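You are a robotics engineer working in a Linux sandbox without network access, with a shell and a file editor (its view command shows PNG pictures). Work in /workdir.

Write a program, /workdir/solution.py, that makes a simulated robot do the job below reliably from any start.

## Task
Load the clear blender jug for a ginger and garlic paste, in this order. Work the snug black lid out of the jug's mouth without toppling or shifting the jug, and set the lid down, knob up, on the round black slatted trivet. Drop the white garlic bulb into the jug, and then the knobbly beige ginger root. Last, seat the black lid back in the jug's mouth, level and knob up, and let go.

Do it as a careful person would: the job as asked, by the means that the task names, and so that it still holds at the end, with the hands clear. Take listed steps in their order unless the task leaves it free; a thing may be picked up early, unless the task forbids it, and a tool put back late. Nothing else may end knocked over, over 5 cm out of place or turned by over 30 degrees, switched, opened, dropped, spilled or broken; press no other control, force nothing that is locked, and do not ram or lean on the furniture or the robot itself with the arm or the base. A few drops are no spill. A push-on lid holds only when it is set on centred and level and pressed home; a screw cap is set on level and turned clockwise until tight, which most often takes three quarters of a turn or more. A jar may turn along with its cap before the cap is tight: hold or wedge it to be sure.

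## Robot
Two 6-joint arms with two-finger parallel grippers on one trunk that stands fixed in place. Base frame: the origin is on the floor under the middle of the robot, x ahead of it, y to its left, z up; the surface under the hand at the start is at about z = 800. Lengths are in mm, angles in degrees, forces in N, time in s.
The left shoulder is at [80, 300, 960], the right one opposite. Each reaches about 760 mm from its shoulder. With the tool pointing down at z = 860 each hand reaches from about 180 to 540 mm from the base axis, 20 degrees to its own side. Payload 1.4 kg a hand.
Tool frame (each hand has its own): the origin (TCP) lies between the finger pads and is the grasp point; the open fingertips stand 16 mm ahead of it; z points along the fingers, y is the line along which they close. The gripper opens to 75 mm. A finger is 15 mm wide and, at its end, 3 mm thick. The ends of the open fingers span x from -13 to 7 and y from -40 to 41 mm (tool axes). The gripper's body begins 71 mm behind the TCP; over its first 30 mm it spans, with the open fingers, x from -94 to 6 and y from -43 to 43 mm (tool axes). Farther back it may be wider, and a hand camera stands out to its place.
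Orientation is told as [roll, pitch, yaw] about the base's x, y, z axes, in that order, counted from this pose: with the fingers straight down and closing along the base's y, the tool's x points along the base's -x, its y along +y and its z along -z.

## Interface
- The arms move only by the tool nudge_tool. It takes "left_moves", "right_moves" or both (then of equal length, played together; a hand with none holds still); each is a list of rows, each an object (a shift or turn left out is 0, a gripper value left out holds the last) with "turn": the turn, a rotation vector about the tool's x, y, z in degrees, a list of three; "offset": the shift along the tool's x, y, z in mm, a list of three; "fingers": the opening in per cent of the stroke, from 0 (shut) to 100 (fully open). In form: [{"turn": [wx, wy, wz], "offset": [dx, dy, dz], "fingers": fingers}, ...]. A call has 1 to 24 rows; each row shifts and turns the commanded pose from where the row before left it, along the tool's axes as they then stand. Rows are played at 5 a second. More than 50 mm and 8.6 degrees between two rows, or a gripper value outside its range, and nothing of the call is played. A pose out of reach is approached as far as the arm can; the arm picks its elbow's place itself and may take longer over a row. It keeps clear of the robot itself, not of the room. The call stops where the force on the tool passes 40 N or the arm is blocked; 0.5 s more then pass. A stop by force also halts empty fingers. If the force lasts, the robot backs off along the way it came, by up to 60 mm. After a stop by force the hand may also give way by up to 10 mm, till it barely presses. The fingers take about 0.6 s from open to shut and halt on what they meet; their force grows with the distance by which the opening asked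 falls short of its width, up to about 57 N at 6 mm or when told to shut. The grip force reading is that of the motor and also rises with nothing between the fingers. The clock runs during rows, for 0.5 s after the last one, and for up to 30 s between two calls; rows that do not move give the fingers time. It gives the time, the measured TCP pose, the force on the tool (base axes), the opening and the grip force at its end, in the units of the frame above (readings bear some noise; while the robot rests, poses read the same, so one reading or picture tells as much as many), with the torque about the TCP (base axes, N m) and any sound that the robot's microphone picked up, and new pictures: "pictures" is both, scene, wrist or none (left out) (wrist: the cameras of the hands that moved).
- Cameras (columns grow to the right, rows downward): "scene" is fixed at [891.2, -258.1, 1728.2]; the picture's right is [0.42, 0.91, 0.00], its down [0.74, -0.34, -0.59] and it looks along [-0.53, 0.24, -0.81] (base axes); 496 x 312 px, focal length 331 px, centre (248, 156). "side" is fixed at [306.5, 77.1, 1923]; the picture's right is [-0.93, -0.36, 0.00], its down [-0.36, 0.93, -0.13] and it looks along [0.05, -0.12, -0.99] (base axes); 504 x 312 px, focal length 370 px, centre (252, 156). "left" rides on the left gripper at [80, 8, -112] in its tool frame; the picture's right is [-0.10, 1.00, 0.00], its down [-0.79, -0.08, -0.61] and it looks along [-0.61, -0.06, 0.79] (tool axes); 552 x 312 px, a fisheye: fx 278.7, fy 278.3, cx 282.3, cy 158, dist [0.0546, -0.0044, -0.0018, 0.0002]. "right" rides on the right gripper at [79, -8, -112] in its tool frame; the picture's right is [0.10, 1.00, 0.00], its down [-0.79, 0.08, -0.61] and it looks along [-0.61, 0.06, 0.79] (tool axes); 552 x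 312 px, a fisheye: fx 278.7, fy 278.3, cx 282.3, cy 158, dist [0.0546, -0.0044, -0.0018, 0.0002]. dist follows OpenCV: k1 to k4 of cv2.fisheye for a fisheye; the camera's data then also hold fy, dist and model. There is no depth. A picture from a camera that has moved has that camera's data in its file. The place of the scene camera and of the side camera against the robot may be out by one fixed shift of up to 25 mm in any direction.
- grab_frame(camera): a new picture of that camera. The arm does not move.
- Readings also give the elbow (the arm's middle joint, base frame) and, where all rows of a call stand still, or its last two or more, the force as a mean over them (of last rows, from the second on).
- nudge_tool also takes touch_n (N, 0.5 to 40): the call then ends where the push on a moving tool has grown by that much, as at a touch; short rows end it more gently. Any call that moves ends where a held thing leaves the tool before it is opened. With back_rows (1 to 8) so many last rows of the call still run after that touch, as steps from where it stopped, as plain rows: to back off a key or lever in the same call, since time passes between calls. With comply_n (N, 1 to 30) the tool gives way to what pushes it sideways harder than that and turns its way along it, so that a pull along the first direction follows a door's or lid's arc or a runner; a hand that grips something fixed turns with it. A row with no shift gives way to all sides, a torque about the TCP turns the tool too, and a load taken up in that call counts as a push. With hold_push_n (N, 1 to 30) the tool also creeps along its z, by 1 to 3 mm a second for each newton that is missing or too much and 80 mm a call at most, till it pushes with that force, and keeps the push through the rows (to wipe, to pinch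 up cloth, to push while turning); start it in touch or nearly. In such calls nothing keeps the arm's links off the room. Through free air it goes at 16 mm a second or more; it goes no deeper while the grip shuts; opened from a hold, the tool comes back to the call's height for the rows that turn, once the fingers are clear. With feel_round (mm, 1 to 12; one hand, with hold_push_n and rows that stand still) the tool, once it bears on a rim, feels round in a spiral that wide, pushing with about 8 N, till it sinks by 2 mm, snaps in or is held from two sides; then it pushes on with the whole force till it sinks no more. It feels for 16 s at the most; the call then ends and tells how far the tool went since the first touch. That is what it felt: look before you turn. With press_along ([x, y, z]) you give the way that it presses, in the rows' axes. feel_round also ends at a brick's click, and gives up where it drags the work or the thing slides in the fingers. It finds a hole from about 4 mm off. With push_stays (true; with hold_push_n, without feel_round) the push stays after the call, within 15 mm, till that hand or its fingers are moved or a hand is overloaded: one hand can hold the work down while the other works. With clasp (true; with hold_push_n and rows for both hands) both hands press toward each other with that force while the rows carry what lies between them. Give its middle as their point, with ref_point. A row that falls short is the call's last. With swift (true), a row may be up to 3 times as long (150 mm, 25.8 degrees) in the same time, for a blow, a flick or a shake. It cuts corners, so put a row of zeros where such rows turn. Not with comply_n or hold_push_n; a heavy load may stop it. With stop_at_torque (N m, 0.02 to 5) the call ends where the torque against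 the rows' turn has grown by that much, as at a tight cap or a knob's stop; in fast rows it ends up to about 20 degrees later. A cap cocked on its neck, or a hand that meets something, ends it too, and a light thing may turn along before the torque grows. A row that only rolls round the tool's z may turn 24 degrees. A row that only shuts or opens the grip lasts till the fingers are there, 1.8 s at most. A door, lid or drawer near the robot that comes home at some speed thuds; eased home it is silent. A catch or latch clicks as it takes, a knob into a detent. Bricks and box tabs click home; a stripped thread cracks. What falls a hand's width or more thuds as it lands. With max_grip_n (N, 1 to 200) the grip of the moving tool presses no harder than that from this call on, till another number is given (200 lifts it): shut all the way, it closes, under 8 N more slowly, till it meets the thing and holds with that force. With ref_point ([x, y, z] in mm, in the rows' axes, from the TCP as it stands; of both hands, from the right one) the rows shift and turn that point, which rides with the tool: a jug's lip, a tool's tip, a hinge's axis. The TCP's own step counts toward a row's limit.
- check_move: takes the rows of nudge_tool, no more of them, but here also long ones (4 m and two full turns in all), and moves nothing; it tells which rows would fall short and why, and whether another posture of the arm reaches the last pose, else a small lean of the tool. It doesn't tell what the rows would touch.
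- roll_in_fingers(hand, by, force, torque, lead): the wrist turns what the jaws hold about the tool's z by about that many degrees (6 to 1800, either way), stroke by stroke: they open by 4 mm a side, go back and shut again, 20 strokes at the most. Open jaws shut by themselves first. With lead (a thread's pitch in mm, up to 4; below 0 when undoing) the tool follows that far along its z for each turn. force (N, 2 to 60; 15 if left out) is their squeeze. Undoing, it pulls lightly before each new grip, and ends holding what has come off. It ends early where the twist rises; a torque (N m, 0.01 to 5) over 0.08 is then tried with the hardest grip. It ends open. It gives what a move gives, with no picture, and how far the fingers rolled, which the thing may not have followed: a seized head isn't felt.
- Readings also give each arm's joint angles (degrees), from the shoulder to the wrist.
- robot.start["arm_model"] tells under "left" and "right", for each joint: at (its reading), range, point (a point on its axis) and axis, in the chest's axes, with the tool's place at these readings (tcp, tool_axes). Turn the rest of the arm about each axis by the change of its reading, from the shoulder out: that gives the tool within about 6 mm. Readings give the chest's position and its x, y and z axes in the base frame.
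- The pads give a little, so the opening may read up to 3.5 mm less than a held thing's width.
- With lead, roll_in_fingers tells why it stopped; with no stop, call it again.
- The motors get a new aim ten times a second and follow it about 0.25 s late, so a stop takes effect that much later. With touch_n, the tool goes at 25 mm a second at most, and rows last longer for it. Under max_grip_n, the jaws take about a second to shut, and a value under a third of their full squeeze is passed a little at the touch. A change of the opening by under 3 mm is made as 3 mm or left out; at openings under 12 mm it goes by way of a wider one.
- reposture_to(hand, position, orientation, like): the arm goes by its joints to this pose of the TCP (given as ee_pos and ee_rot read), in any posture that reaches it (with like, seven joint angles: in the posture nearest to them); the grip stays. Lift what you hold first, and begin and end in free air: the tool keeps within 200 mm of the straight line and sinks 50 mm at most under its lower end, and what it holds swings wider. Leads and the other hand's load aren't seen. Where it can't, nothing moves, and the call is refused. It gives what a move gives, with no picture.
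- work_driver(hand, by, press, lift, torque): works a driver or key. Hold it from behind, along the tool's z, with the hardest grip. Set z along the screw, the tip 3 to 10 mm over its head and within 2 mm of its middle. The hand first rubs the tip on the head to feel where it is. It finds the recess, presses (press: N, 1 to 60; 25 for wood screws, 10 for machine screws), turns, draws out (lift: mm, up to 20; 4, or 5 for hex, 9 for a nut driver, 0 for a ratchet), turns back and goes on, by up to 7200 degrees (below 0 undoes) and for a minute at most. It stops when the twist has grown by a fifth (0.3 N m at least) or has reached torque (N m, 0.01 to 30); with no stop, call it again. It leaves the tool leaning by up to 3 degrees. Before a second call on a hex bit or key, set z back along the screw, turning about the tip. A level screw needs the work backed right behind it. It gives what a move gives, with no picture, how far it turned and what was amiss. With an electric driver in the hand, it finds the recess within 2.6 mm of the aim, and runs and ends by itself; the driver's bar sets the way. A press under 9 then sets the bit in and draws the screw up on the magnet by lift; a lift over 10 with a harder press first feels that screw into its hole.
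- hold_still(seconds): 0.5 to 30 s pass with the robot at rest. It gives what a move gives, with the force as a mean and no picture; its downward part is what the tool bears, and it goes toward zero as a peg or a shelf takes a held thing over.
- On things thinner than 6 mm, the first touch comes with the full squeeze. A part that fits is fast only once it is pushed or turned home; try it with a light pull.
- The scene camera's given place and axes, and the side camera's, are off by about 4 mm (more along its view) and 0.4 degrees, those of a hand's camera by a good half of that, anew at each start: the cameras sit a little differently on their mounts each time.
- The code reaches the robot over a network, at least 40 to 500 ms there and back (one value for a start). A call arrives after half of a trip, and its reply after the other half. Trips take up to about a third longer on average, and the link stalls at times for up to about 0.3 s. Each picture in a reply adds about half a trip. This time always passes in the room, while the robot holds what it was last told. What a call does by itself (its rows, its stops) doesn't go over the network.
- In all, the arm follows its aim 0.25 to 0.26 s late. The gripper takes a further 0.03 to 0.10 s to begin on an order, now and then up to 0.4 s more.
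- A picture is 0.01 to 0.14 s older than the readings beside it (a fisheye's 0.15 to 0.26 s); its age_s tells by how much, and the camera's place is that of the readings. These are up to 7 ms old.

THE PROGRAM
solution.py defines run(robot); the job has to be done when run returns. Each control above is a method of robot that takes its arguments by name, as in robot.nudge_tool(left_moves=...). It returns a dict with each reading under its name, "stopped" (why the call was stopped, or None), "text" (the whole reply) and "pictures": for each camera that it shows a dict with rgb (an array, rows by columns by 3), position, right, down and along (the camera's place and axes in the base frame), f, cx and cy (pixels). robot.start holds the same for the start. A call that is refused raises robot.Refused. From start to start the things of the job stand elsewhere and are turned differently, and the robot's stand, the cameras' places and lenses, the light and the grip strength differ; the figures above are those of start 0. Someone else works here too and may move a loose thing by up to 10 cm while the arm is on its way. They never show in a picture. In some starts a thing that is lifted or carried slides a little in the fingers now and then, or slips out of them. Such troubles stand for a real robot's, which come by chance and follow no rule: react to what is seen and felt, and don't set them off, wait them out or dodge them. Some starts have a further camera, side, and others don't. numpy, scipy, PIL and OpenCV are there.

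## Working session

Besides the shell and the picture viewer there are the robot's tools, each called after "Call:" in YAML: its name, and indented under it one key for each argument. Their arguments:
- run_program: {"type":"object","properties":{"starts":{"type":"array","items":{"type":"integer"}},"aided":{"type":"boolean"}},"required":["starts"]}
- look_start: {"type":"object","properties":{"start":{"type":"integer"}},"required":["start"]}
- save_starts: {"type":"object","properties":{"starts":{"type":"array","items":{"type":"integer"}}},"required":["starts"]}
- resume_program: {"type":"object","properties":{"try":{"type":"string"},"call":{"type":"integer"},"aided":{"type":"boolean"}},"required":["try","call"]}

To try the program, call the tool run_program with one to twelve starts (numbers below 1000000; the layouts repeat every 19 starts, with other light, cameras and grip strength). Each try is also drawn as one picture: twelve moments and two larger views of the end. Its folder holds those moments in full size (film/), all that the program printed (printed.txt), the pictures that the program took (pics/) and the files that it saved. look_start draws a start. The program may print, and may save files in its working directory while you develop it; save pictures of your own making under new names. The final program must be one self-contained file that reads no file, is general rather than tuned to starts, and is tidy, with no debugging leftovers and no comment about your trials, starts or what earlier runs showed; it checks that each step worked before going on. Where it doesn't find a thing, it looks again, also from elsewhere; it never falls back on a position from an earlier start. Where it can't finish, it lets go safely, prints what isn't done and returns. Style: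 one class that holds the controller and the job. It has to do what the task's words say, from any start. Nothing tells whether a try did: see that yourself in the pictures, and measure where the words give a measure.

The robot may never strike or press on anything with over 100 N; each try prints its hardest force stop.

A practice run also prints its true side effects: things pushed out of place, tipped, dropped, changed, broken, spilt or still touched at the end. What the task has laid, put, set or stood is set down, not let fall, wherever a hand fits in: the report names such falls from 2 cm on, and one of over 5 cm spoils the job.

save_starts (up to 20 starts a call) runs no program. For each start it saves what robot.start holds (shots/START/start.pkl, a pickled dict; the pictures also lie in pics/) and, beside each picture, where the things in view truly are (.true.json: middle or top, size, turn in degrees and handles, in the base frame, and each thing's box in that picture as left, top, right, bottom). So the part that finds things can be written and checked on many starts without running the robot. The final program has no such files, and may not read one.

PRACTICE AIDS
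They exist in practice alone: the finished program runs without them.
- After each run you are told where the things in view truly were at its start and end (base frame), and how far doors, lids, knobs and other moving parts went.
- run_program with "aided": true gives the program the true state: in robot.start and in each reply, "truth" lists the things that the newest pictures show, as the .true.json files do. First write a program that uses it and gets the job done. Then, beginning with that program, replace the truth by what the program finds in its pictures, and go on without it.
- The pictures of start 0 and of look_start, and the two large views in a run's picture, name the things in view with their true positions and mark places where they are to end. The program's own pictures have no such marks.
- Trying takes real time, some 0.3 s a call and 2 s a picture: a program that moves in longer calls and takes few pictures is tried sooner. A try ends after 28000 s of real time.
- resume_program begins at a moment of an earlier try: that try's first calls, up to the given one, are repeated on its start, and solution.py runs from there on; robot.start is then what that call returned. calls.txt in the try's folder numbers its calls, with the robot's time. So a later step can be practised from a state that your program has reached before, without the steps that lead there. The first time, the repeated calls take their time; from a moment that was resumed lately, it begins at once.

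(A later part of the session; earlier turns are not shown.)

```bash
cd /workdir; grep -E "see trivet" runs/017_start8/log.txt | cut -c1-150; grep -E "deficit 0\.(1[5-9]|2)" runs/017*/log.txt | sed 's/raw-true.*handle/handle/' | cut -c1-150; awk '$1>=117 && $1<=133' runs/017_start17/log.txt | cut -c1-150; grep -h "see trivet s" runs/01[37]*/log.txt | cut -c10-120 | sed 's/  */ /g'
```

```text
 30  48.3   see trivet left sc 0.63 d 303 raw-true [13.  -1.5 -0. ] lean 1.8 est-true [14.1 -1.7  0. ] NEW 
 48  77.3   see trivet scene sc 0.26 d 1325 raw-true [ 27.9 100.1 -16.3] lean 0.1 REJECTED 
 48  77.3   see trivet scene sc 0.20 d 1236 raw-true [44.9 30.7 37.6] lean 0.1 REJECTED 
 48  77.3   see trivet scene sc 0.26 d 1325 raw-true [ 27.9 100.1 -16.3] lean 0.1 REJECTED 
 48  77.3   see trivet scene sc 0.20 d 1236 raw-true [44.9 30.7 37.6] lean 0.1 REJECTED 
 49  77.3   see trivet side sc 0.30 d 1130 raw-true [48.1 -1.4 -5.3] lean 0.0 est-true [30.3 -8.  -0.2] 
 51  79.7   see trivet scene sc 0.11 d 1218 raw-true [180.3  -6.   -8.7] lean 0.1 REJECTED 
 51  79.7   see trivet scene sc 0.08 d 1222 raw-true [58.5 12.9 37.7] lean 0.1 REJECTED 
 51  79.7   see trivet scene sc 0.11 d 1218 raw-true [180.3  -6.   -8.7] lean 0.1 REJECTED 
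 51  79.7   see trivet scene sc 0.08 d 1222 raw-true [58.5 12.9 37.7] lean 0.1 REJECTED 
 52  79.7   see trivet side sc 0.10 d 1138 raw-true [-59.2  28.8  -3. ] lean 0.0 REJECTED 
 52  79.7   see trivet side sc 0.05 d 1127 raw-true [-1.1 -8.2  0.2] lean 0.0 REJECTED 
 52  79.7   see trivet side sc 0.10 d 1138 raw-true [-59.2  28.8  -3. ] lean 0.0 REJECTED 
 52  79.7   see trivet side sc 0.05 d 1127 raw-true [-1.1 -8.2  0.2] lean 0.0 REJECTED 
runs/017_start8/log.txt: 18  30.0   see lid left sc 0.65 d 241 handle -75(149.0) 0.20/0.12 deficit 0.19 n 72
runs/017_start8/log.txt: 23  39.8   see lid right sc 0.69 d 274 handle 140(149.0) 0.48/0.27 deficit 0.22 n 1
runs/017_start8/log.txt: 25  43.6   see lid scene sc 0.73 d 918 handle 140(149.0) 0.50/0.48 deficit 0.20 n 9
runs/017_start8/log.txt: 26  43.6   see lid side sc 0.57 d 967 handle 140(149.0) 0.60/0.55 deficit 0.24 n 2
runs/017_start8/log.txt: 32  52.2   see lid left sc 0.65 d 339 handle 140(149.0) 0.64/0.59 deficit 0.25 n 3
runs/017_start8/log.txt: 34  55.0   see lid left sc 0.60 d 240 handle 140(149.0) 0.64/0.62 deficit 0.25 n 4
runs/017_start8/log.txt: 36  57.6   see lid left sc 0.59 d 199 handle 15(149.0) 0.65/0.64 deficit 0.26 n 4
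runs/017_start8/log.txt: 38  60.2   see lid left sc 0.71 d 169 handle 15(149.0) 0.67/0.64 deficit 0.28 n 4
runs/017_start8/log.txt: 78 126.8   see jug scene sc 0.92 d 1034 handle 15(149.0) 0.89/0.75 deficit 0.15 n 3
117 195.6   fingers 0 -> 50.5 57.8
118 198.1   glide l [426.5 225.4 878.2] miss [-0.6  0.4 -0.5] F [1.5, -0.3, -4.2] 
119 200.0   glide l [426.5 225.4 906.2] miss [ 0.  -0.2 -0.8] F [0.2, 0.2, -3.9] 
119 200.0 take_lid ['left'] -> True lid:[440  218  876.6]/0 jug:[ 501.7  -90.4 1005.5]/0
120 201.4   glide l [402.  230.2 905.6] miss [-1.  -0.2 -1.6] F [3.4, 0.3, -1.1] 
121 203.2 STOPPED stopped in row 6 (left hand): the held thing left the tool; the commanded pose is now the  0.0 75.0
121 203.2 SOUND heard: thud
121 203.2   glide l [ 402.   230.2 1080.6] miss [  2.7   0.2 -39.2] F [-0.8, 0.1, -3.0] FAIL
121 203.2 carry_lid ['left'] -> False lid:[408  220  829.6]/0 jug:[ 501.7  -90.4 1005.5]/0
122 204.7   fingers 75 -> 74.9 0.0
123 207.1   glide l [ 377.   236.2 1091.9] miss [ 0.4 -0.7  1.1] F [1.1, -0.5, -1.6] 
123 207.1 set_down ['left'] -> False 
123 207.1 rescue_lid ['left'] -> False lid:[408  220  829.6]/0 jug:[ 501.7  -90.4 1005.5]/0
123 207.1 move_lid ['jug'] -> False lid:[408  220  829.6]/0 jug:[ 501.7  -90.4 1005.5]/0
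124 208.0 SYNC left
125 210.7   travel l [ 380.7   19.  1043.8] tilt 24 
126 211.6   see jug left sc 0.64 d 408 raw-true [ 4.1  1.6 -4. ] lean 0.0 est-true [ 1.6  3.3 -0.6] handle -80(-80.0) 1.34/0.63 deficit 0.00 n 2
127 215.1   travel l [ 297.2  400.3 1089.2] tilt 25 
128 215.1 TEXT taken
129 215.1 TEXT taken
130 219.3   travel l [340.7 238.  978. ] tilt 11 
131 220.2   see lid left sc 0.52 d 303 raw-true [ 0.9  5.5 -3.9] lean 9.3 est-true [ 0.9  5.5 -3.9] NEW 
131 220.2 lid_tilt ['left'] -> 52 lid:[408  220  829.6]/0 jug:[ 501.7  -90.4 1005.5]/0
132 223.3   travel l [323.1 240.  903.1] tilt 60 
133 224.2   see lid left sc 0.54 d 226 raw-true [-7.5  7.9  2.3] lean 1.3 est-true [-8.1  7.9  0.7] NEW 
 see trivet scene sc 0.52 d 983 raw-true [ 5.8 -1.5 5.4] lean 0.1 est-true [ 4.4 -1.4 -0.1] 
 see trivet scene sc 0.51 d 1138 raw-true [-5.2 4.8 -6.7] lean 0.1 est-true [-0.7 3.4 -0.2] 
 see trivet scene sc 0.16 d 1019 raw-true [-1.7 2.6 -2. ] lean 0.1 REJECTED 
 see trivet side sc 0.20 d 1507 raw-true [-2.9 -0.4 -7.9] lean 0.0 REJECTED 
 see trivet scene sc 0.34 d 917 raw-true [ 6. 2.7 -0.4] lean 0.1 est-true [ 5.7 4.3 -0.1] 
 see trivet scene sc 0.38 d 1012 raw-true [ 1.2 -6.8 -3. ] lean 0.0 est-true [ 7.1 -4.9 0.2] 
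 see trivet scene sc 0.48 d 1032 raw-true [-11.3 6.1 -6.4] lean 0.1 est-true [-8.5 6.8 -0.3] 
 see trivet scene sc 0.05 d 1046 raw-true [9.9 2.2 2.8] lean 0.0 REJECTED 
 see trivet side sc 0.17 d 1256 raw-true [-2.5 4.3 1.3] lean 0.1 REJECTED 
 see trivet scene sc 0.22 d 965 raw-true [-1.4 -7.4 -7.9] lean 0.1 REJECTED 
 see trivet side sc 0.18 d 1257 raw-true [ 5.1 0.9 -0.5] lean 0.0 REJECTED 
 see trivet scene sc 0.53 d 1136 raw-true [ 1.5 3.4 -4.5] lean 0.2 est-true [8.1 4.2 0. ] 
 see trivet scene sc 0.52 d 1171 raw-true [-7. 18.1 -7.6] lean 0.1 est-true [-5.2 12.2 -0.2] 
 see trivet scene sc 0.48 d 1032 raw-true [-11.2 6. -6.3] lean 0.1 est-true [-8.7 6.3 -0.2] 
 see trivet scene sc 0.06 d 1053 raw-true [-58.3 -12.3 17.3] lean 0.1 REJECTED 
 see trivet scene sc 0.06 d 1052 raw-true [ 8.9 1. -3.2] lean 0.0 REJECTED 
 see trivet scene sc 0.06 d 1053 raw-true [-58.3 -12.3 17.3] lean 0.1 REJECTED 
 see trivet scene sc 0.06 d 1052 raw-true [ 8.9 1. -3.2] lean 0.0 REJECTED 
 see trivet side sc 0.15 d 1258 raw-true [-2.2 5.2 -0.9] lean 0.0 REJECTED 
 see trivet side sc 0.15 d 1258 raw-true [-2.3 5.1 -0.7] lean 0.0 REJECTED 
 see trivet side sc 0.15 d 1258 raw-true [-2.2 5.2 -0.9] lean 0.0 REJECTED 
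 see trivet side sc 0.15 d 1258 raw-true [-2.3 5.1 -0.7] lean 0.0 REJECTED 
 see trivet scene sc 0.26 d 963 raw-true [ 23.3 1.3 -12.5] lean 0.0 REJECTED 
 see trivet scene sc 0.25 d 960 raw-true [-1.1 -5.3 -2.8] lean 0.0 REJECTED 
 see trivet scene sc 0.26 d 963 raw-true [ 23.3 1.3 -12.5] lean 0.0 REJECTED 
 see trivet scene sc 0.25 d 960 raw-true [-1.1 -5.3 -2.8] lean 0.0 REJECTED 
 see trivet side sc 0.22 d 1284 raw-true [ 2.6 18.3 -24.2] lean 0.1 REJECTED 
 see trivet side sc 0.22 d 1259 raw-true [ 7. 1.6 -2. ] lean 0.0 REJECTED 
 see trivet side sc 0.22 d 1284 raw-true [ 2.6 18.3 -24.2] lean 0.1 REJECTED 
 see trivet side sc 0.22 d 1259 raw-true [ 7. 1.6 -2. ] lean 0.0 REJECTED 
 see trivet scene sc 0.32 d 1166 raw-true [ 3. 8.1 -16.3] lean 0.1 est-true [ 2.3 1.3 -0.3] 
 see trivet scene sc 0.49 d 1489 raw-true [1.3 9.7 1.6] lean 0.2 est-true [ 1.9 7.4 -0.1] 
 see trivet scene sc 0.26 d 1325 raw-true [ 27.9 100.1 -16.3] lean 0.1 REJECTED 
 see trivet scene sc 0.20 d 1236 raw-true [44.9 30.7 37.6] lean 0.1 REJECTED 
 see trivet scene sc 0.26 d 1325 raw-true [ 27.9 100.1 -16.3] lean 0.1 REJECTED 
 see trivet scene sc 0.20 d 1236 raw-true [44.9 30.7 37.6] lean 0.1 REJECTED 
 see trivet side sc 0.30 d 1130 raw-true [48.1 -1.4 -5.3] lean 0.0 est-true [30.3 -8. -0.2] 
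 see trivet scene sc 0.11 d 1218 raw-true [180.3 -6. -8.7] lean 0.1 REJECTED 
 see trivet scene sc 0.08 d 1222 raw-true [58.5 12.9 37.7] lean 0.1 REJECTED 
 see trivet scene sc 0.11 d 1218 raw-true [180.3 -6. -8.7] lean 0.1 REJECTED 
 see trivet scene sc 0.08 d 1222 raw-true [58.5 12.9 37.7] lean 0.1 REJECTED 
 see trivet side sc 0.10 d 1138 raw-true [-59.2 28.8 -3. ] lean 0.0 REJECTED 
 see trivet side sc 0.05 d 1127 raw-true [-1.1 -8.2 0.2] lean 0.0 REJECTED 
 see trivet side sc 0.10 d 1138 raw-true [-59.2 28.8 -3. ] lean 0.0 REJECTED 
 see trivet side sc 0.05 d 1127 raw-true [-1.1 -8.2 0.2] lean 0.0 REJECTED 
```

```bash
cd /workdir; wc -l src/*.py; cat src/a_head.py src/b_vision.py
```

```text
  173 src/a_head.py
  213 src/b_vision.py
  185 src/c_things.py
  344 src/d_job.py
  449 src/e_steps.py
 1364 total
"""Loads the blender jug: lid onto the trivet, garlic and ginger into the jug, lid back on.

Things are found by their outlines in the pictures. Every sighting feeds one estimate of where
the things stand and of how far the arms' joints and the fixed cameras are off their readings.
Lengths are in mm and angles in degrees; poses are true ones, in the base frame.
"""
from itertools import product
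from types import SimpleNamespace as Record

import cv2
import numpy as np
from scipy.linalg import block_diag
from scipy.ndimage import minimum_filter
from scipy.spatial.transform import Rotation

UP = np.array([0., 0., 1.])
HANDS = ('left', 'right')
COUNTER = 800.
WORKSPACE = np.array([[320., -470.], [730., 470.]])

# Heights of the things' origins: the jug's mouth, the trivet's top and the food's middle. The
# lid's origin is the middle of its brim's underside; its plug reaches down from there.
HEIGHT = {'jug': COUNTER + 205, 'trivet': COUNTER + 18, 'garlic': COUNTER + 20, 'ginger': COUNTER + 15}
COLLAR = COUNTER + 28
PLUG = 12.
KNOB_FOOT = 14.5
LID_SEATS = {'jug': HEIGHT['jug'], 'trivet': HEIGHT['trivet'] + PLUG, 'counter': COUNTER + PLUG}
WEIGHT = {'lid': .8, 'garlic': .35, 'ginger': .45}

# The middle line of the jug's handle: radius, and height from the mouth.
HANDLE = np.array([(70, -123), (98, -124), (108, -112), (108, -87), (108, -63), (108, -38), (98, -27), (74, -24)])

# A shape is a list of round parts: (profile of radius and height, number of outline points,
# shade of the near outline, shade of the far one). Shade 1 is brighter outside, -1 brighter
# inside, 0 either, and None leaves that stretch out.
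SHAPES = {
    'lid': [([(72, 0), (73, 1), (73, 10), (72, 12.5), (69.5, 13.5)], 120, 1, 0),
            ([(70, 8)], 80, -1, None),
            ([(22.5, 15.5), (23.5, 16.5), (23.5, 23.5), (22.6, 25.6), (20.5, 26.5), (10, 27)], 40, 1, 0),
            ([(23.5, 23)], 30, -1, None)],
    'held lid': [([(62, -11), (71.5, 0), (73, 1.5), (73, 10.5), (71.4, 12.3), (67.5, 13)], 160, 1, 0),
                 ([(24, 15.5), (25, 16.5), (25, 23.5), (24.1, 25.6), (22, 26.5), (10, 27)], 50, 0, 0)],
    'jug': [([(50.5, -28), (47.5, 0)], 80, 1, None), ([(47.5, 0)], 60, -1, None), ([(29.5, .5)], 50, -1, -1)],
    'trivet': [([(90, -7), (90, -2), (88, 0)], 120, 0, 0), ([(80, -1)], 80, 0, 0)],
    'garlic': [([(22 * np.sin(a), 19.5 * np.cos(a)) for a in np.linspace(.2, 2.9, 10)], 48, -1, -1)],
}

# The gripper in the tool frame: one finger's outline (y counts outward from its pad), the
# fingertips' lower corner, and balls (x, y, z, radius) that enclose the hand.
STROKE = 75.
FINGER = np.array([[-21.9, -.7, -8], [-6.9, -.3, 14], [4.9, -.2, 16], [5, 2.8, 16], [3.7, 8.2, -9], [1.7, 19.5, -30]])
TIP = np.array([5., 0., 16.])
HAND_BALLS = np.array([(x, y, z, r) for x, ys, z, r in [
    (-2, (-40, 40), 8, 8), (-12, (-45, 45), -20, 15), (-16, (-44, 44), -54, 22), (-50, (-44, 44), -56, 20),
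    (-80, (-46, 46), -64, 16), (-15, (-28, 28), -88, 24), (-74, (-28, 28), -88, 24), (-44, (0,), -128, 40),
    (-44, (0,), -180, 40), (25, (0,), -140, 22), (80, (0,), -118, 28), (105, (0,), -150, 20), (125, (0,), -179, 22),
    (55, (0,), -150, 22)] for y in ys], float)

# The six moving joints: their friction (degrees of lag) and softness (degrees for a N m).
JOINTS = [0, 1, 3, 4, 5, 6]
FRICTION = np.array([.18, .55, .58, .33, .25, .25])
SOFTNESS = np.array([.72, .72, .72, 5.7, 5.7, 5.7])

# How far the joints and the fixed cameras may be off their readings, and how well a picture
# places each thing (sideways in mm, in range as a share of it, and in lean).
OFFSET_SPREAD = np.array([1.5, 1.5, 1.5, 2.5, 2.5, 2.5])
SAG_SPREAD = np.array([.3, .5, .5, .5, .4, .4])
PLAY_SPREAD = np.array([.25, .15, .15, .2, .3, .3])
MOUNT_SPREAD = np.array([14., 14., 14., .5, .5, .5])
SIGHT_NOISE = {'lid': (.4, .015, 1.5), 'jug': (1, .03, 90), 'trivet': (1, .02, 3), 'garlic': (1, .04, 90), 'ginger': (2, 1, 90)}

# The score that confirms a thing at its known place, and the one that finds it at a new place.
SCORES = {'lid': (.33, .42), 'jug': (.36, .45), 'trivet': (.28, .35), 'garlic': (.45, .58), 'ginger': (.3, .42)}

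LID_LIFT = 48.
CARRY_HEIGHT = HEIGHT['jug'] + 90
TOUCH, PRESS = 1.5, 5.
FOOD_GRIP = 30.
TRIES = 5


# ---------------------------------------------------------------- geometry

def norm(v):
    return np.linalg.norm(v, axis=-1)


def unit(v):
    return v / (norm(v)[..., None] + 1e-12)


def turn(vector):
    """Rotation matrix of a rotation vector."""
    return cv2.Rodrigues(np.radians(np.asarray(vector, float)))[0]


def turn_of(matrix):
    return Rotation.from_matrix(matrix).as_rotvec(degrees=True)


def turn_between(a, b):
    axis = np.cross(a, b)
    return turn(unit(axis) * np.degrees(np.arctan2(norm(axis), a @ b)))


def lean_of(axis):
    return np.degrees(np.arccos(np.clip(axis[2], -1, 1)))


def level(heading):
    return np.array([np.cos(np.radians(heading)), np.sin(np.radians(heading)), 0.])


def heading_of(v):
    return np.degrees(np.arctan2(v[1], v[0]))


def aim(heading, tilt):
    """Tool axes with the fingers tilted forward from straight down, toward the heading."""
    return turn([0, 0, heading]) @ turn([0, -tilt, 0]) @ np.diag([-1., 1., -1.])


def across(axis):
    u = unit(np.cross(axis, [0., 1., 0.] if abs(axis[1]) < .9 else [1., 0., 0.]))
    return u, np.cross(axis, u)


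def least_gap(balls, posts, floor):
    """The least gap between balls (x, y, z, radius) and a floor with posts (x, y, radius, top)."""
    beside, above = norm(balls[:, None, :2] - posts[:, :2]) - posts[:, 2], balls[:, 2:3] - posts[:, 3]
    gaps = np.where((beside > 0) & (above > 0), np.hypot(beside, above), np.maximum(beside, above)).min(1)
    return (np.minimum(gaps, balls[:, 2] - floor) - balls[:, 3]).min()


def arm_model(model, chest, chest_axes):
    """The arm's joint axes and its tool pose at the model's readings, in the base frame."""
    def pick(key):
        return np.array(model[key], float)[JOINTS]
    frame = Rotation.from_matrix(chest_axes.T @ np.array(model['tool_axes']).T).as_matrix()
    return Record(zero=pick('at'), limits=pick('range').T, points=pick('point') @ chest_axes + chest,
                  axes=unit(pick('axis') @ chest_axes), tcp=np.array(model['tcp']) @ chest_axes + chest, frame=frame)


def forward(arm, q):
    """Tool position and axes, and the joints' points and axes."""
    R, shift, points, axes = np.eye(3), np.zeros(3), [], []
    for point, axis, angle in zip(arm.points, arm.axes, q - arm.zero):
        points.append(R @ point + shift)
        axes.append(R @ axis)
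        R = R @ turn(axis * angle)
        shift = points[-1] - R @ point
    return R @ arm.tcp + shift, R @ arm.frame, np.array(points), np.array(axes)


def inverse(arm, position, frame, seed=None, margin=0.):
    """Joint angles for a tool pose that keep the margin from the joints' stops, or None."""
    if seed is None:
        seed = np.r_[heading_of(position - arm.points[0]) * arm.axes[0][2], 30, 80, 35, 90, 0]
    q, last = np.array(seed, float), np.inf
    for _ in range(60):
        p, R, points, axes = forward(arm, q)
        miss = np.r_[position - p, 200 * np.radians(turn_of(frame @ R.T))]
        if norm(miss) < .1:
            return q
        if abs(last - norm(miss)) < .002:
            break
        last = norm(miss)
        J = np.vstack([np.cross(axes, p - points).T, 200 * axes.T])
        step = np.degrees(np.linalg.solve(J.T @ J + 25 * np.eye(6), J.T @ miss))
        q = np.clip(q + step * min(1, 25 / np.abs(step).max()), arm.limits[0] + margin, arm.limits[1] - margin)
    return None


# ---------------------------------------------------------------- pictures

def camera(picture):
    """A picture with its camera's data and its edges."""
    cam = Record(rgb=np.asarray(picture['rgb'])[..., :3].astype(np.float32), position=np.array(picture['position'], float),
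                 axes=np.array([picture[key] for key in ('right', 'down', 'along')], float),
                 focal=np.array([picture['f'], picture.get('fy') or picture['f']], float),
                 middle=np.array([picture['cx'], picture['cy']], float), dist=picture.get('dist'))
    cam.free = np.ones(cam.rgb.shape[:2], np.float32)
    return with_edges(cam)


def halved(cam):
    """The same picture at half the size, for things so close that their edges are wide and soft."""
    return with_edges(Record(rgb=cv2.pyrDown(cam.rgb), free=cam.free[::2, ::2].copy(), position=cam.position, axes=cam.axes,
                             focal=cam.focal / 2, middle=cam.middle / 2, dist=cam.dist), .6)


def with_edges(cam, blur=None):
    smooth = cv2.GaussianBlur((cam.rgb / 255) ** .6, (0, 0), blur or (.6 if cam.dist is None else 1.))
    gx, gy = cv2.Scharr(smooth, -1, 1, 0) / 32, cv2.Scharr(smooth, -1, 0, 1) / 32
    power = (gx * gx + gy * gy).sum(2)
    lx, ly = gx.sum(2) / 3 ** .5, gy.sum(2) / 3 ** .5
    slope = np.hypot(lx, ly)
    # Two channels hold an edge's direction without its sign, and two with it.
    cam.edges = np.dstack([(gx * gx - gy * gy).sum(2), (2 * gx * gy).sum(2), lx * slope, ly * slope]).astype(np.float32)
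    cam.power = (power + max(2 * np.percentile(power, 30), 2e-5)).astype(np.float32)
    return cam


def fisheye(angle, k):
    return 1 + k[0] * angle ** 2 + k[1] * angle ** 4 + k[2] * angle ** 6 + k[3] * angle ** 8


def project(cam, points):
    local = (points - cam.position) @ cam.axes.T
    side, depth = local[..., :2], local[..., 2]
    if cam.dist is None:
        return cam.middle + cam.focal * side / np.maximum(depth, 1)[..., None]
    angle = np.minimum(np.arctan2(norm(side), depth), 1.6)
    return cam.middle + cam.focal * unit(side) * (angle * fisheye(angle, cam.dist))[..., None]


def rays(cam, pixels):
    side = (pixels - cam.middle) / cam.focal
    angle = np.arctan(norm(side))
    if cam.dist is not None:
        for _ in range(8):
            angle = norm(side) / fisheye(angle, cam.dist)
    return np.concatenate([unit(side) * np.sin(angle)[..., None], np.cos(angle)[..., None]], -1) @ cam.axes


def at_height(cam, pixels, height):
    ray = rays(cam, pixels)
    return cam.position + ray * ((height - cam.position[2]) / np.minimum(ray[..., 2:], -.02))


def scale_at(cam, point):
    """Pixels to a mm."""
    offset = point - cam.position
    return cam.focal[0] / max(norm(offset) if cam.dist is not None else offset @ cam.axes[2], 30)


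def sample(image, pixels):
    grid = pixels.astype(np.float32).reshape(-1, pixels.shape[-2], 2)
    return cv2.remap(image, grid[..., 0], grid[..., 1], cv2.INTER_LINEAR).reshape(pixels.shape[:-1] + image.shape[2:])


def shadow(cam, points):
    """Mask of the pixels that the points' convex hull covers."""
    mask = np.zeros(cam.free.shape, np.uint8)
    return cv2.fillConvexPoly(mask, cv2.convexHull(np.rint(project(cam, points)).astype(np.int32)), 1)


def hide_gripper(cam, position, frame, opening):
    finger = np.array([(-12, 0, 17), (6, 0, 17), (6, 4, 17), (8, 0, -66), (8, 20, -60), (8, 15, -35), (-90, 0, -66), (-90, 20, -66)])
    parts = [(finger + [0, opening / 2, 0]) * [1, side, 1] for side in (1, -1)]
    parts.append(np.array(list(product((-90, 8), (-50, 0, 50), (-60, -100)))))
    covered = np.max([shadow(cam, position + part @ frame.T) for part in parts], 0)
    cam.free = 1 - cv2.dilate(covered, np.ones((13, 13), np.uint8)).astype(np.float32)


def circle(axis, count=96):
    u, v = across(axis)
    angles = np.linspace(0, 2 * np.pi, count, endpoint=False)[:, None]
    return np.cos(angles) * u + np.sin(angles) * v


def edge_pattern(normals, shade):
    """What the edge channels hold along an outline with these normals and shades."""
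    x, y = normals.T
    return np.c_[(x * x - y * y) * (shade == 0), 2 * x * y * (shade == 0), x * shade, y * shade].astype(np.float32)


def behind(eye, points, axis, profile):
    """Which of the points above or below a round part it hides from the eye."""
    radii, heights = np.transpose(profile)
    rise = points @ axis
    face = np.clip(rise, heights.min() - .01, heights.max() + .01)
    share = (face - rise) / (eye @ axis - rise + 1e-9)
    return (share > 0) & (norm(np.cross(points + share[:, None] * (eye - points), axis)) < radii.max() - 2)


def outline(cam, centre, axis, shape):
    """Points of a shape's outline from its centre, their pixels, normals and edge pattern."""
    ring, parts = circle(axis), []
    for profile, count, near_shade, far_shade in shape:
        points = np.concatenate([radius * ring + height * axis for radius, height in profile])
        sight = centre + points - cam.position
        view = unit(sight.mean(0))
        flat = sight @ np.transpose(across(view)) / np.maximum(sight @ view, 1)[:, None]
        hull = cv2.convexHull((flat * 1000).astype(np.float32), returnPoints=False)[:, 0]
        hull = np.r_[hull, hull[0]]
        arc = np.r_[0, np.cumsum(norm(np.diff(unit(sight[hull]), axis=0)))]
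        points = np.stack([np.interp(np.arange(count) * arc[-1] / count, arc, column) for column in points[hull].T], 1)
        pixels = project(cam, centre + points)
        normals = unit(np.roll(pixels, -1, 0) - np.roll(pixels, 1, 0))[:, ::-1] * [1, -1]
        normals *= np.sign(((pixels - pixels.mean(0)) * normals).sum())
        near = ((project(cam, centre + points + axis) - pixels) * normals).sum(1) < -.15 * scale_at(cam, centre)
        pattern = edge_pattern(normals, np.where(near, near_shade, far_shade or 0))
        keep = (near | (far_shade is not None)) & ~behind(cam.position - centre, points, axis, shape[0][0])
        parts.append((points[keep], pixels[keep], normals[keep], pattern[keep]))
    return [np.concatenate(column) for column in zip(*parts)]


def seek_edges(cam, pixels, normals, pattern, span):
    """How far along each normal the matching edge lies, and how clear it is."""
    steps = np.arange(-span, span + .01, .5)
    probes = pixels[:, None] + steps[None, :, None] * normals[:, None]
    match = np.maximum((sample(cam.edges, probes) * pattern[:, None]).sum(2), 0)
    peak = (match[:, 1:-1] >= match[:, :-2]) & (match[:, 1:-1] > match[:, 2:])
    clarity = match / (sample(cam.power, probes) + 1e-9) * (match / (match.max(1, keepdims=True) + 1e-12)) ** .25
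    clarity = (clarity * np.exp(-.5 * (steps / (.7 * span)) ** 2))[:, 1:-1] * peak
    rows, best = np.arange(len(pixels)), clarity.argmax(1) + 1
    before, top, after = (np.sqrt(match[rows, best + k]) for k in (-1, 0, 1))
    gap = steps[best] + .25 * (before - after) / np.minimum(before - 2 * top + after, -1e-9)
    weight = clarity[rows, best - 1] * (sample(cam.free, probes[rows, best]) > .99)
    return np.where(weight > 0, gap, 0), weight


def edge_motion(cam, points, normals, motions):
    """How far the points' pixels move along their normals under each motion."""
    pixels = project(cam, points)
    return np.stack([((project(cam, points + .01 * motion) - pixels) * normals).sum(1) * 100 for motion in motions], 1)


def fit_shape(cam, centre, axis, shape, lean):
    """Fits a shape's outline to the edges near it; its axis may give by about the lean."""
    start, start_axis, (u, v) = centre, axis, across(axis)
    prior = 1 / np.r_[30, 30, 30, np.radians([lean, lean])] ** 2
    for span in (2, 2, 1.5, 1.5) if cam.dist is None else (6, 5, 4, 3, 3, 2, 2):
        points, pixels, normals, pattern = outline(cam, centre, axis, shape)
        gap, weight = seek_edges(cam, pixels, normals, pattern, span)
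        A = edge_motion(cam, centre + points, normals, [*np.eye(3), np.cross(u, points), np.cross(v, points)])
        leant = np.cross(start_axis, axis)
        moved, step = np.r_[centre - start, leant @ u, leant @ v], np.zeros(5)
        for _ in range(4):
            w = .3 * weight / (1 + ((gap - A @ step) / (.25 * span)) ** 2)
            step = np.linalg.solve(A.T @ (A * w[:, None]) + np.diag(prior), A.T @ (w * gap) - prior * moved)
        centre, axis = centre + step[:3], unit(axis + np.cross(step[3] * u + step[4] * v, axis))
    _, pixels, normals, pattern = outline(cam, centre, axis, shape)
    gap, weight = seek_edges(cam, pixels, normals, pattern, 2.5)
    shown = max(sample(cam.free, pixels).sum(), .6 * len(pixels))
    return Record(centre=centre, axis=axis, score=(weight * np.exp(-.5 * (gap / 1.2) ** 2)).sum() / shown)


def edge_field(cam):
    """The edges with the weak ones raised to the strong, and widened a little."""
    return cv2.GaussianBlur(cam.edges * (cam.free / cam.power)[..., None], (0, 0), .8 if cam.dist is None else 1.5)


def search_shape(cam, shape, poses, reach, lean, keep=5):
    """Slides the outline over the picture round each pose, and fits it at the best places."""
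    pad, (rows, columns), matches = 100, cam.free.shape, []
    field = cv2.copyMakeBorder(edge_field(cam), pad, pad, pad, pad, cv2.BORDER_CONSTANT)
    for centre, axis in poses:
        middle, span = project(cam, centre), int(np.clip(reach * scale_at(cam, centre), 4, pad // 2))
        if not (-span < middle[0] < columns + span and -span < middle[1] < rows + span):
            continue
        _, pixels, _, pattern = outline(cam, centre, axis, shape)
        total = np.zeros((2 * span + 1, 2 * span + 1), np.float32)
        for (x, y), wanted in zip(np.rint(pixels).astype(int), pattern):
            if -span < x < columns + span and -span < y < rows + span:
                total += field[pad + y - span:pad + y + span + 1, pad + x - span:pad + x + span + 1] @ wanted
        y, x = np.unravel_index(total.argmax(), total.shape)
        swing = turn_between(unit(centre - cam.position), rays(cam, middle + [x - span, y - span]))
        matches.append((total.max() / len(pixels), cam.position + swing @ (centre - cam.position), axis))
    matches.sort(key=lambda match: -match[0])
    return [fit_shape(cam, centre, axis, shape, lean) for _, centre, axis in matches[:keep]]


def finger_shift(cam, position, frame, opening):
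    """How far the fingers show from where the camera's data put them (tool axes), and a score."""
    points, normals = [], []
    for side in (1, -1):
        corners = position + ((FINGER + [0, opening / 2, 0]) * [1, side, 1]) @ frame.T
        for a, b in zip(corners[:-1], corners[1:]):
            run = project(cam, b) - project(cam, a)
            count = max(3, int(norm(run) / 3))
            points += [a + (b - a) * (i + .5) / count for i in range(count)]
            normals += [side * unit(run)[::-1] * [1, -1]] * count
    points, normals = np.array(points), np.array(normals)
    pattern = edge_pattern(normals, np.ones(len(points)))
    shifts = np.array(list(product(range(-9, 10), range(-9, 10), range(-6, 7, 3)))) @ cam.axes
    field = cv2.GaussianBlur(cam.edges / (cam.power[..., None] + 1e-3), (0, 0), 1)
    shift = shifts[(sample(field, project(cam, points + shifts[:, None])) * pattern).sum((1, 2)).argmax()]
    for span in (3, 2, 2):
        gap, weight = seek_edges(cam, project(cam, points + shift), normals, pattern, span)
        A, w = edge_motion(cam, points + shift, normals, np.eye(3)), weight / (1 + gap ** 2)
        shift = shift + np.linalg.solve(A.T @ (A * w[:, None]) + .01 * np.eye(3), A.T @ (w * gap))
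    return frame.T @ shift, (weight * np.exp(-.5 * gap ** 2)).mean()
```

```bash
cd /workdir; cat src/c_things.py
```

```text
# ---------------------------------------------------------------- the things

def spots(region, height, spacing):
    """Points that cover a level region (two corners) evenly."""
    counts = np.maximum(np.ceil((region[1] - region[0]) / spacing), 1).astype(int)
    return np.array([(*(region[0] + (np.array(index) + .5) / counts * (region[1] - region[0])), height)
                     for index in product(*map(range, counts))])


def round_about(point, reach):
    return np.array([point[:2] - reach, point[:2] + reach])


def inside(point, region, slack):
    return bool(np.all((point[:2] > region[0] - slack) & (point[:2] < region[1] + slack)))


def against_counter(cam):
    """The picture's colours as multiples of the counter's, which takes out exposure and cast."""
    image = cv2.GaussianBlur(cam.rgb, (0, 0), .7) + 4
    pixels = project(cam, spots(np.array([[400, -400], [650, 400]]), COUNTER, 12))
    shown = sample(cam.free, pixels) > .99
    colours = sample(image, pixels)[shown] if shown.sum() > 40 else image[cam.free > 0]
    return image / np.median(colours, 0)


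def disc(centre, radii):
    return np.concatenate([centre + radius * circle(UP, 32) for radius in radii])


def grain(cam, points):
    """How strongly the edges at these points run one way, as slats do."""
    pixels = project(cam, points)
    free = sample(cam.free, pixels)
    return norm(free @ sample(cam.edges[..., :2] / cam.power[..., None], pixels)) / max(free.sum(), .3 * len(free))


def find_lid(cam, region, heights, axes=(UP,)):
    """Round things with the lid's brim and knob, scored also for a smooth top."""
    fixed = cam.dist is None
    poses = [(spot, axis) for height in heights for spot in spots(region, height, 70 if fixed else 40) for axis in axes]
    if scale_at(cam, np.mean([spot for spot, _ in poses], 0)) > 1.4:
        cam = halved(cam)
    found = search_shape(cam, SHAPES['lid'], poses, 45 if fixed else 35, 1. if fixed else 4.)
    for seen in found if fixed else ():
        seen.score *= np.clip(1.4 - 2 * grain(cam, disc(seen.centre + 12 * UP, range(32, 62, 6))), .3, 1)
    return found


def find_held_lid(cam, position, frame, guess):
    """The lid in the fingers (tool frame). It may have slid or pivoted between the pads, but not sideways."""
    shape, sight, poses = SHAPES['held lid'], unit(position + frame @ guess.centre - cam.position), []
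    for angle, depth in product((0, -5, 5, -10, 10, -16, 16, -23, 23), (0, -7, 7)):
        pivot = frame @ turn([0, angle, 0])
        poses.append((position + frame @ TIP + pivot @ (guess.centre - TIP) + depth * sight, pivot @ guess.axis))
    poses = poses[:3] + [(seen.centre, seen.axis) for seen in search_shape(halved(cam), shape, poses, 10, 6., 6)]
    found = [fit_shape(cam, *pose, shape, 6.) for pose in poses]
    for seen in found:
        seen.centre, seen.axis = frame.T @ (seen.centre - position), frame.T @ seen.axis
        sideways = np.abs([seen.centre[1], np.degrees(seen.axis[1])])
        change = norm(seen.centre - guess.centre) + np.degrees(norm(seen.axis - guess.axis))
        seen.score -= .03 * np.maximum(sideways - 1.5, 0).sum() + .005 * change
    return max(found, key=lambda seen: seen.score)


def find_jug(cam, region):
    """The clear jug shows by its black collar and the steel hub on top of that."""
    return search_shape(cam, SHAPES['jug'], [(spot, UP) for spot in spots(region, COLLAR, 50)], 35, .3)


def handle_votes(cam, mouth, axis):
    """For each five degrees round the jug, how much the picture looks like its handle there."""
    line = np.concatenate([np.linspace(a, b, 4, endpoint=False) for a, b in zip(HANDLE, HANDLE[1:])])
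    field, votes = edge_field(cam), []
    for heading in range(0, 360, 5):
        points = mouth + line @ np.array([level(heading), UP]) @ turn_between(UP, axis).T
        pixels = project(cam, points)
        normals = unit(np.gradient(pixels, axis=0))[:, ::-1] * [1, -1]
        half, pattern = 9.5 * scale_at(cam, points.mean(0)), edge_pattern(normals, np.zeros(len(line)))
        votes.append(np.min([(sample(field, pixels + side * normals) * pattern).sum(1) for side in (half, -half)], 0).clip(0).mean())
    return np.array(votes)


def find_trivet(cam, region):
    """Round things of the trivet's size, scored also for parallel slats."""
    poses = [(spot, UP) for spot in spots(region, HEIGHT['trivet'], 60)]
    found = search_shape(cam, SHAPES['trivet'], poses, 45, 1. if cam.dist is None else 3., keep=8)
    for seen in found:
        seen.score *= min(1, grain(cam, disc(seen.centre, range(10, 70, 6))) / .45)
    return found


def whiter(tint, times):
    """Mask of the pixels without colour that are so many times as bright as the counter."""
    return ((tint.min(2) > times) & (np.abs(np.log(tint[..., 0] / tint[..., 2]) - .1) < .2)).astype(np.float32)


def find_garlic(cam, region):
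    """Balls of the bulb's size, scored also for being white and standing out from the counter."""
    poses = [(spot, UP) for spot in spots(region, HEIGHT['garlic'], 50)]
    tint, free = against_counter(cam), cam.free
    white = whiter(tint, 1.3)
    cam.free = free * cv2.dilate(white, np.ones((7, 7), np.uint8))
    found = search_shape(cam, SHAPES['garlic'], poses, 35, .1, keep=12)
    cam.free = free
    for seen in found:
        ring = circle(unit(seen.centre - cam.position), 32)
        core, rim, around = (project(cam, np.concatenate([seen.centre + r * ring for r in radii]))
                             for radii in ((3, 7, 11, 15), (14, 17), (28, 32)))
        contrast = np.median(sample(tint, rim)) / max(np.median(sample(tint, around)), .1)
        seen.score *= sample(white, core).mean() ** 2 * np.clip((contrast - 1.1) / .4, 0, 1)
        seen.balls = np.array([[0., 0., 23.]])
    return found


def beige(cam):
    """Mask of the pixels that may be ginger, and every pixel's warmth (red over green and over blue)."""
    tint = against_counter(cam)
    warmth = np.log(tint[..., :1] / tint[..., 1:])
    mask = (tint[..., 0] - tint[..., 2] > .4) & (warmth[..., 1] > .3) & (warmth[..., 0] > .08)
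    return cv2.morphologyEx(mask.astype(np.uint8), cv2.MORPH_OPEN, np.ones((2, 2), np.uint8), anchor=(0, 0)), warmth


def find_ginger(cam, region):
    """Beige patches of the root's size, each told as a cluster of balls (x, y, radius) round its centre."""
    mask, warmth = beige(cam)
    count, labels, stats, middles = cv2.connectedComponentsWithStats(mask)
    found = []
    for label in range(1, count):
        centre = at_height(cam, middles[label], HEIGHT['ginger'])
        scale = scale_at(cam, centre)
        area = stats[label, cv2.CC_STAT_AREA] / scale ** 2
        if not (inside(centre, region, 40) and 1300 < area < 6000):
            continue
        patch = np.pad((labels == label).astype(np.uint8), 1)
        depth = cv2.distanceTransform(patch, cv2.DIST_L2, cv2.DIST_MASK_PRECISE)[1:-1, 1:-1]
        rows, columns = np.nonzero((depth > 5 * scale) & (depth > cv2.dilate(depth, np.ones((3, 3))) - .6))
        if len(rows) < 3:
            continue
        cores = at_height(cam, np.c_[columns, rows].astype(float), HEIGHT['ginger'])
        radii = (depth[rows, columns] - .5) / [scale_at(cam, core) for core in cores]
        length = (norm(cores[:, None] - cores) + radii + radii[:, None]).max()
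        misses = np.r_[(np.median(warmth[labels == label], 0) - [.23, .64]) / [.07, .15], (length - 93) / 22, (radii.max() - 18) / 8]
        border = cv2.dilate(patch, np.ones((3, 3), np.uint8)) > patch
        hidden = 1 - np.pad(cam.free, 1)[border].mean()
        found.append(Record(centre=centre, axis=UP, score=np.exp(-.25 * misses @ misses) * (1 - hidden), hidden=hidden,
                            balls=np.c_[(cores - centre)[:, :2], np.minimum(radii, 16)]))
    return found


def shows_in_jug(cam, name, mouth):
    """Whether the picture shows this food inside the jug."""
    floor = np.r_[mouth[:2], COLLAR]
    if name == 'garlic':
        hub = shadow(cam, disc(floor, [33]))
        mask, depth, area = whiter(against_counter(cam), 1.5) * (1 - hub), 45, 350
    else:
        mask, depth, area = beige(cam)[0], 70, 1000
    within = shadow(cam, np.vstack([disc(floor, [48]), disc(floor + depth * UP, [54])]))
    return (mask * within * cam.free).sum() > area * scale_at(cam, floor) ** 2


def pinches(balls):
    """Ways to pinch a cluster of balls: (cost, heading of the fingers' width, middle, width needed)."""
    headings, places = np.arange(0, 180, 6.), np.arange(-42, 43, 2.)
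    along = np.array([level(h)[:2] for h in headings])
    closing = along[:, ::-1] * [-1, 1]
    x, y = (along @ balls[:, :2].T)[:, None], (closing @ balls[:, :2].T)[:, None]

    def bounds(half):
        reach = balls[:, 2] ** 2 - np.maximum(np.abs(x - places[:, None]) - half, 0) ** 2
        reach = np.where(reach > 0, np.sqrt(np.abs(reach)), -500)
        return (y - reach).min(2), (y + reach).max(2)
    (low, high), (wide_low, wide_high) = bounds(5), bounds(13)
    width = np.maximum(high - low, 0)
    # A pinch holds where no small turn or slide lets the fingers close much further, and no end is near.
    wrapped = np.vstack([width[-2:, ::-1], width, width[:2, ::-1]])
    give = width - minimum_filter(wrapped, (5, 7), mode='nearest')[2:-2]
    ending = np.maximum(24 - minimum_filter(width, (1, 15), mode='constant'), 0)
    needed = wide_high - wide_low
    cost = give + ending + .25 * np.abs(places) + .05 * width + np.maximum(needed - 52, 0) + 100 * (width < 20)
    return [(cost[i, j], heading, places[j] * along[i] + (wide_high + wide_low)[i, j] / 2 * closing[i], needed[i, j])
            for i, heading in enumerate(headings) for j in [cost[i].argmin()] if needed[i, j] < STROKE - 8]
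```

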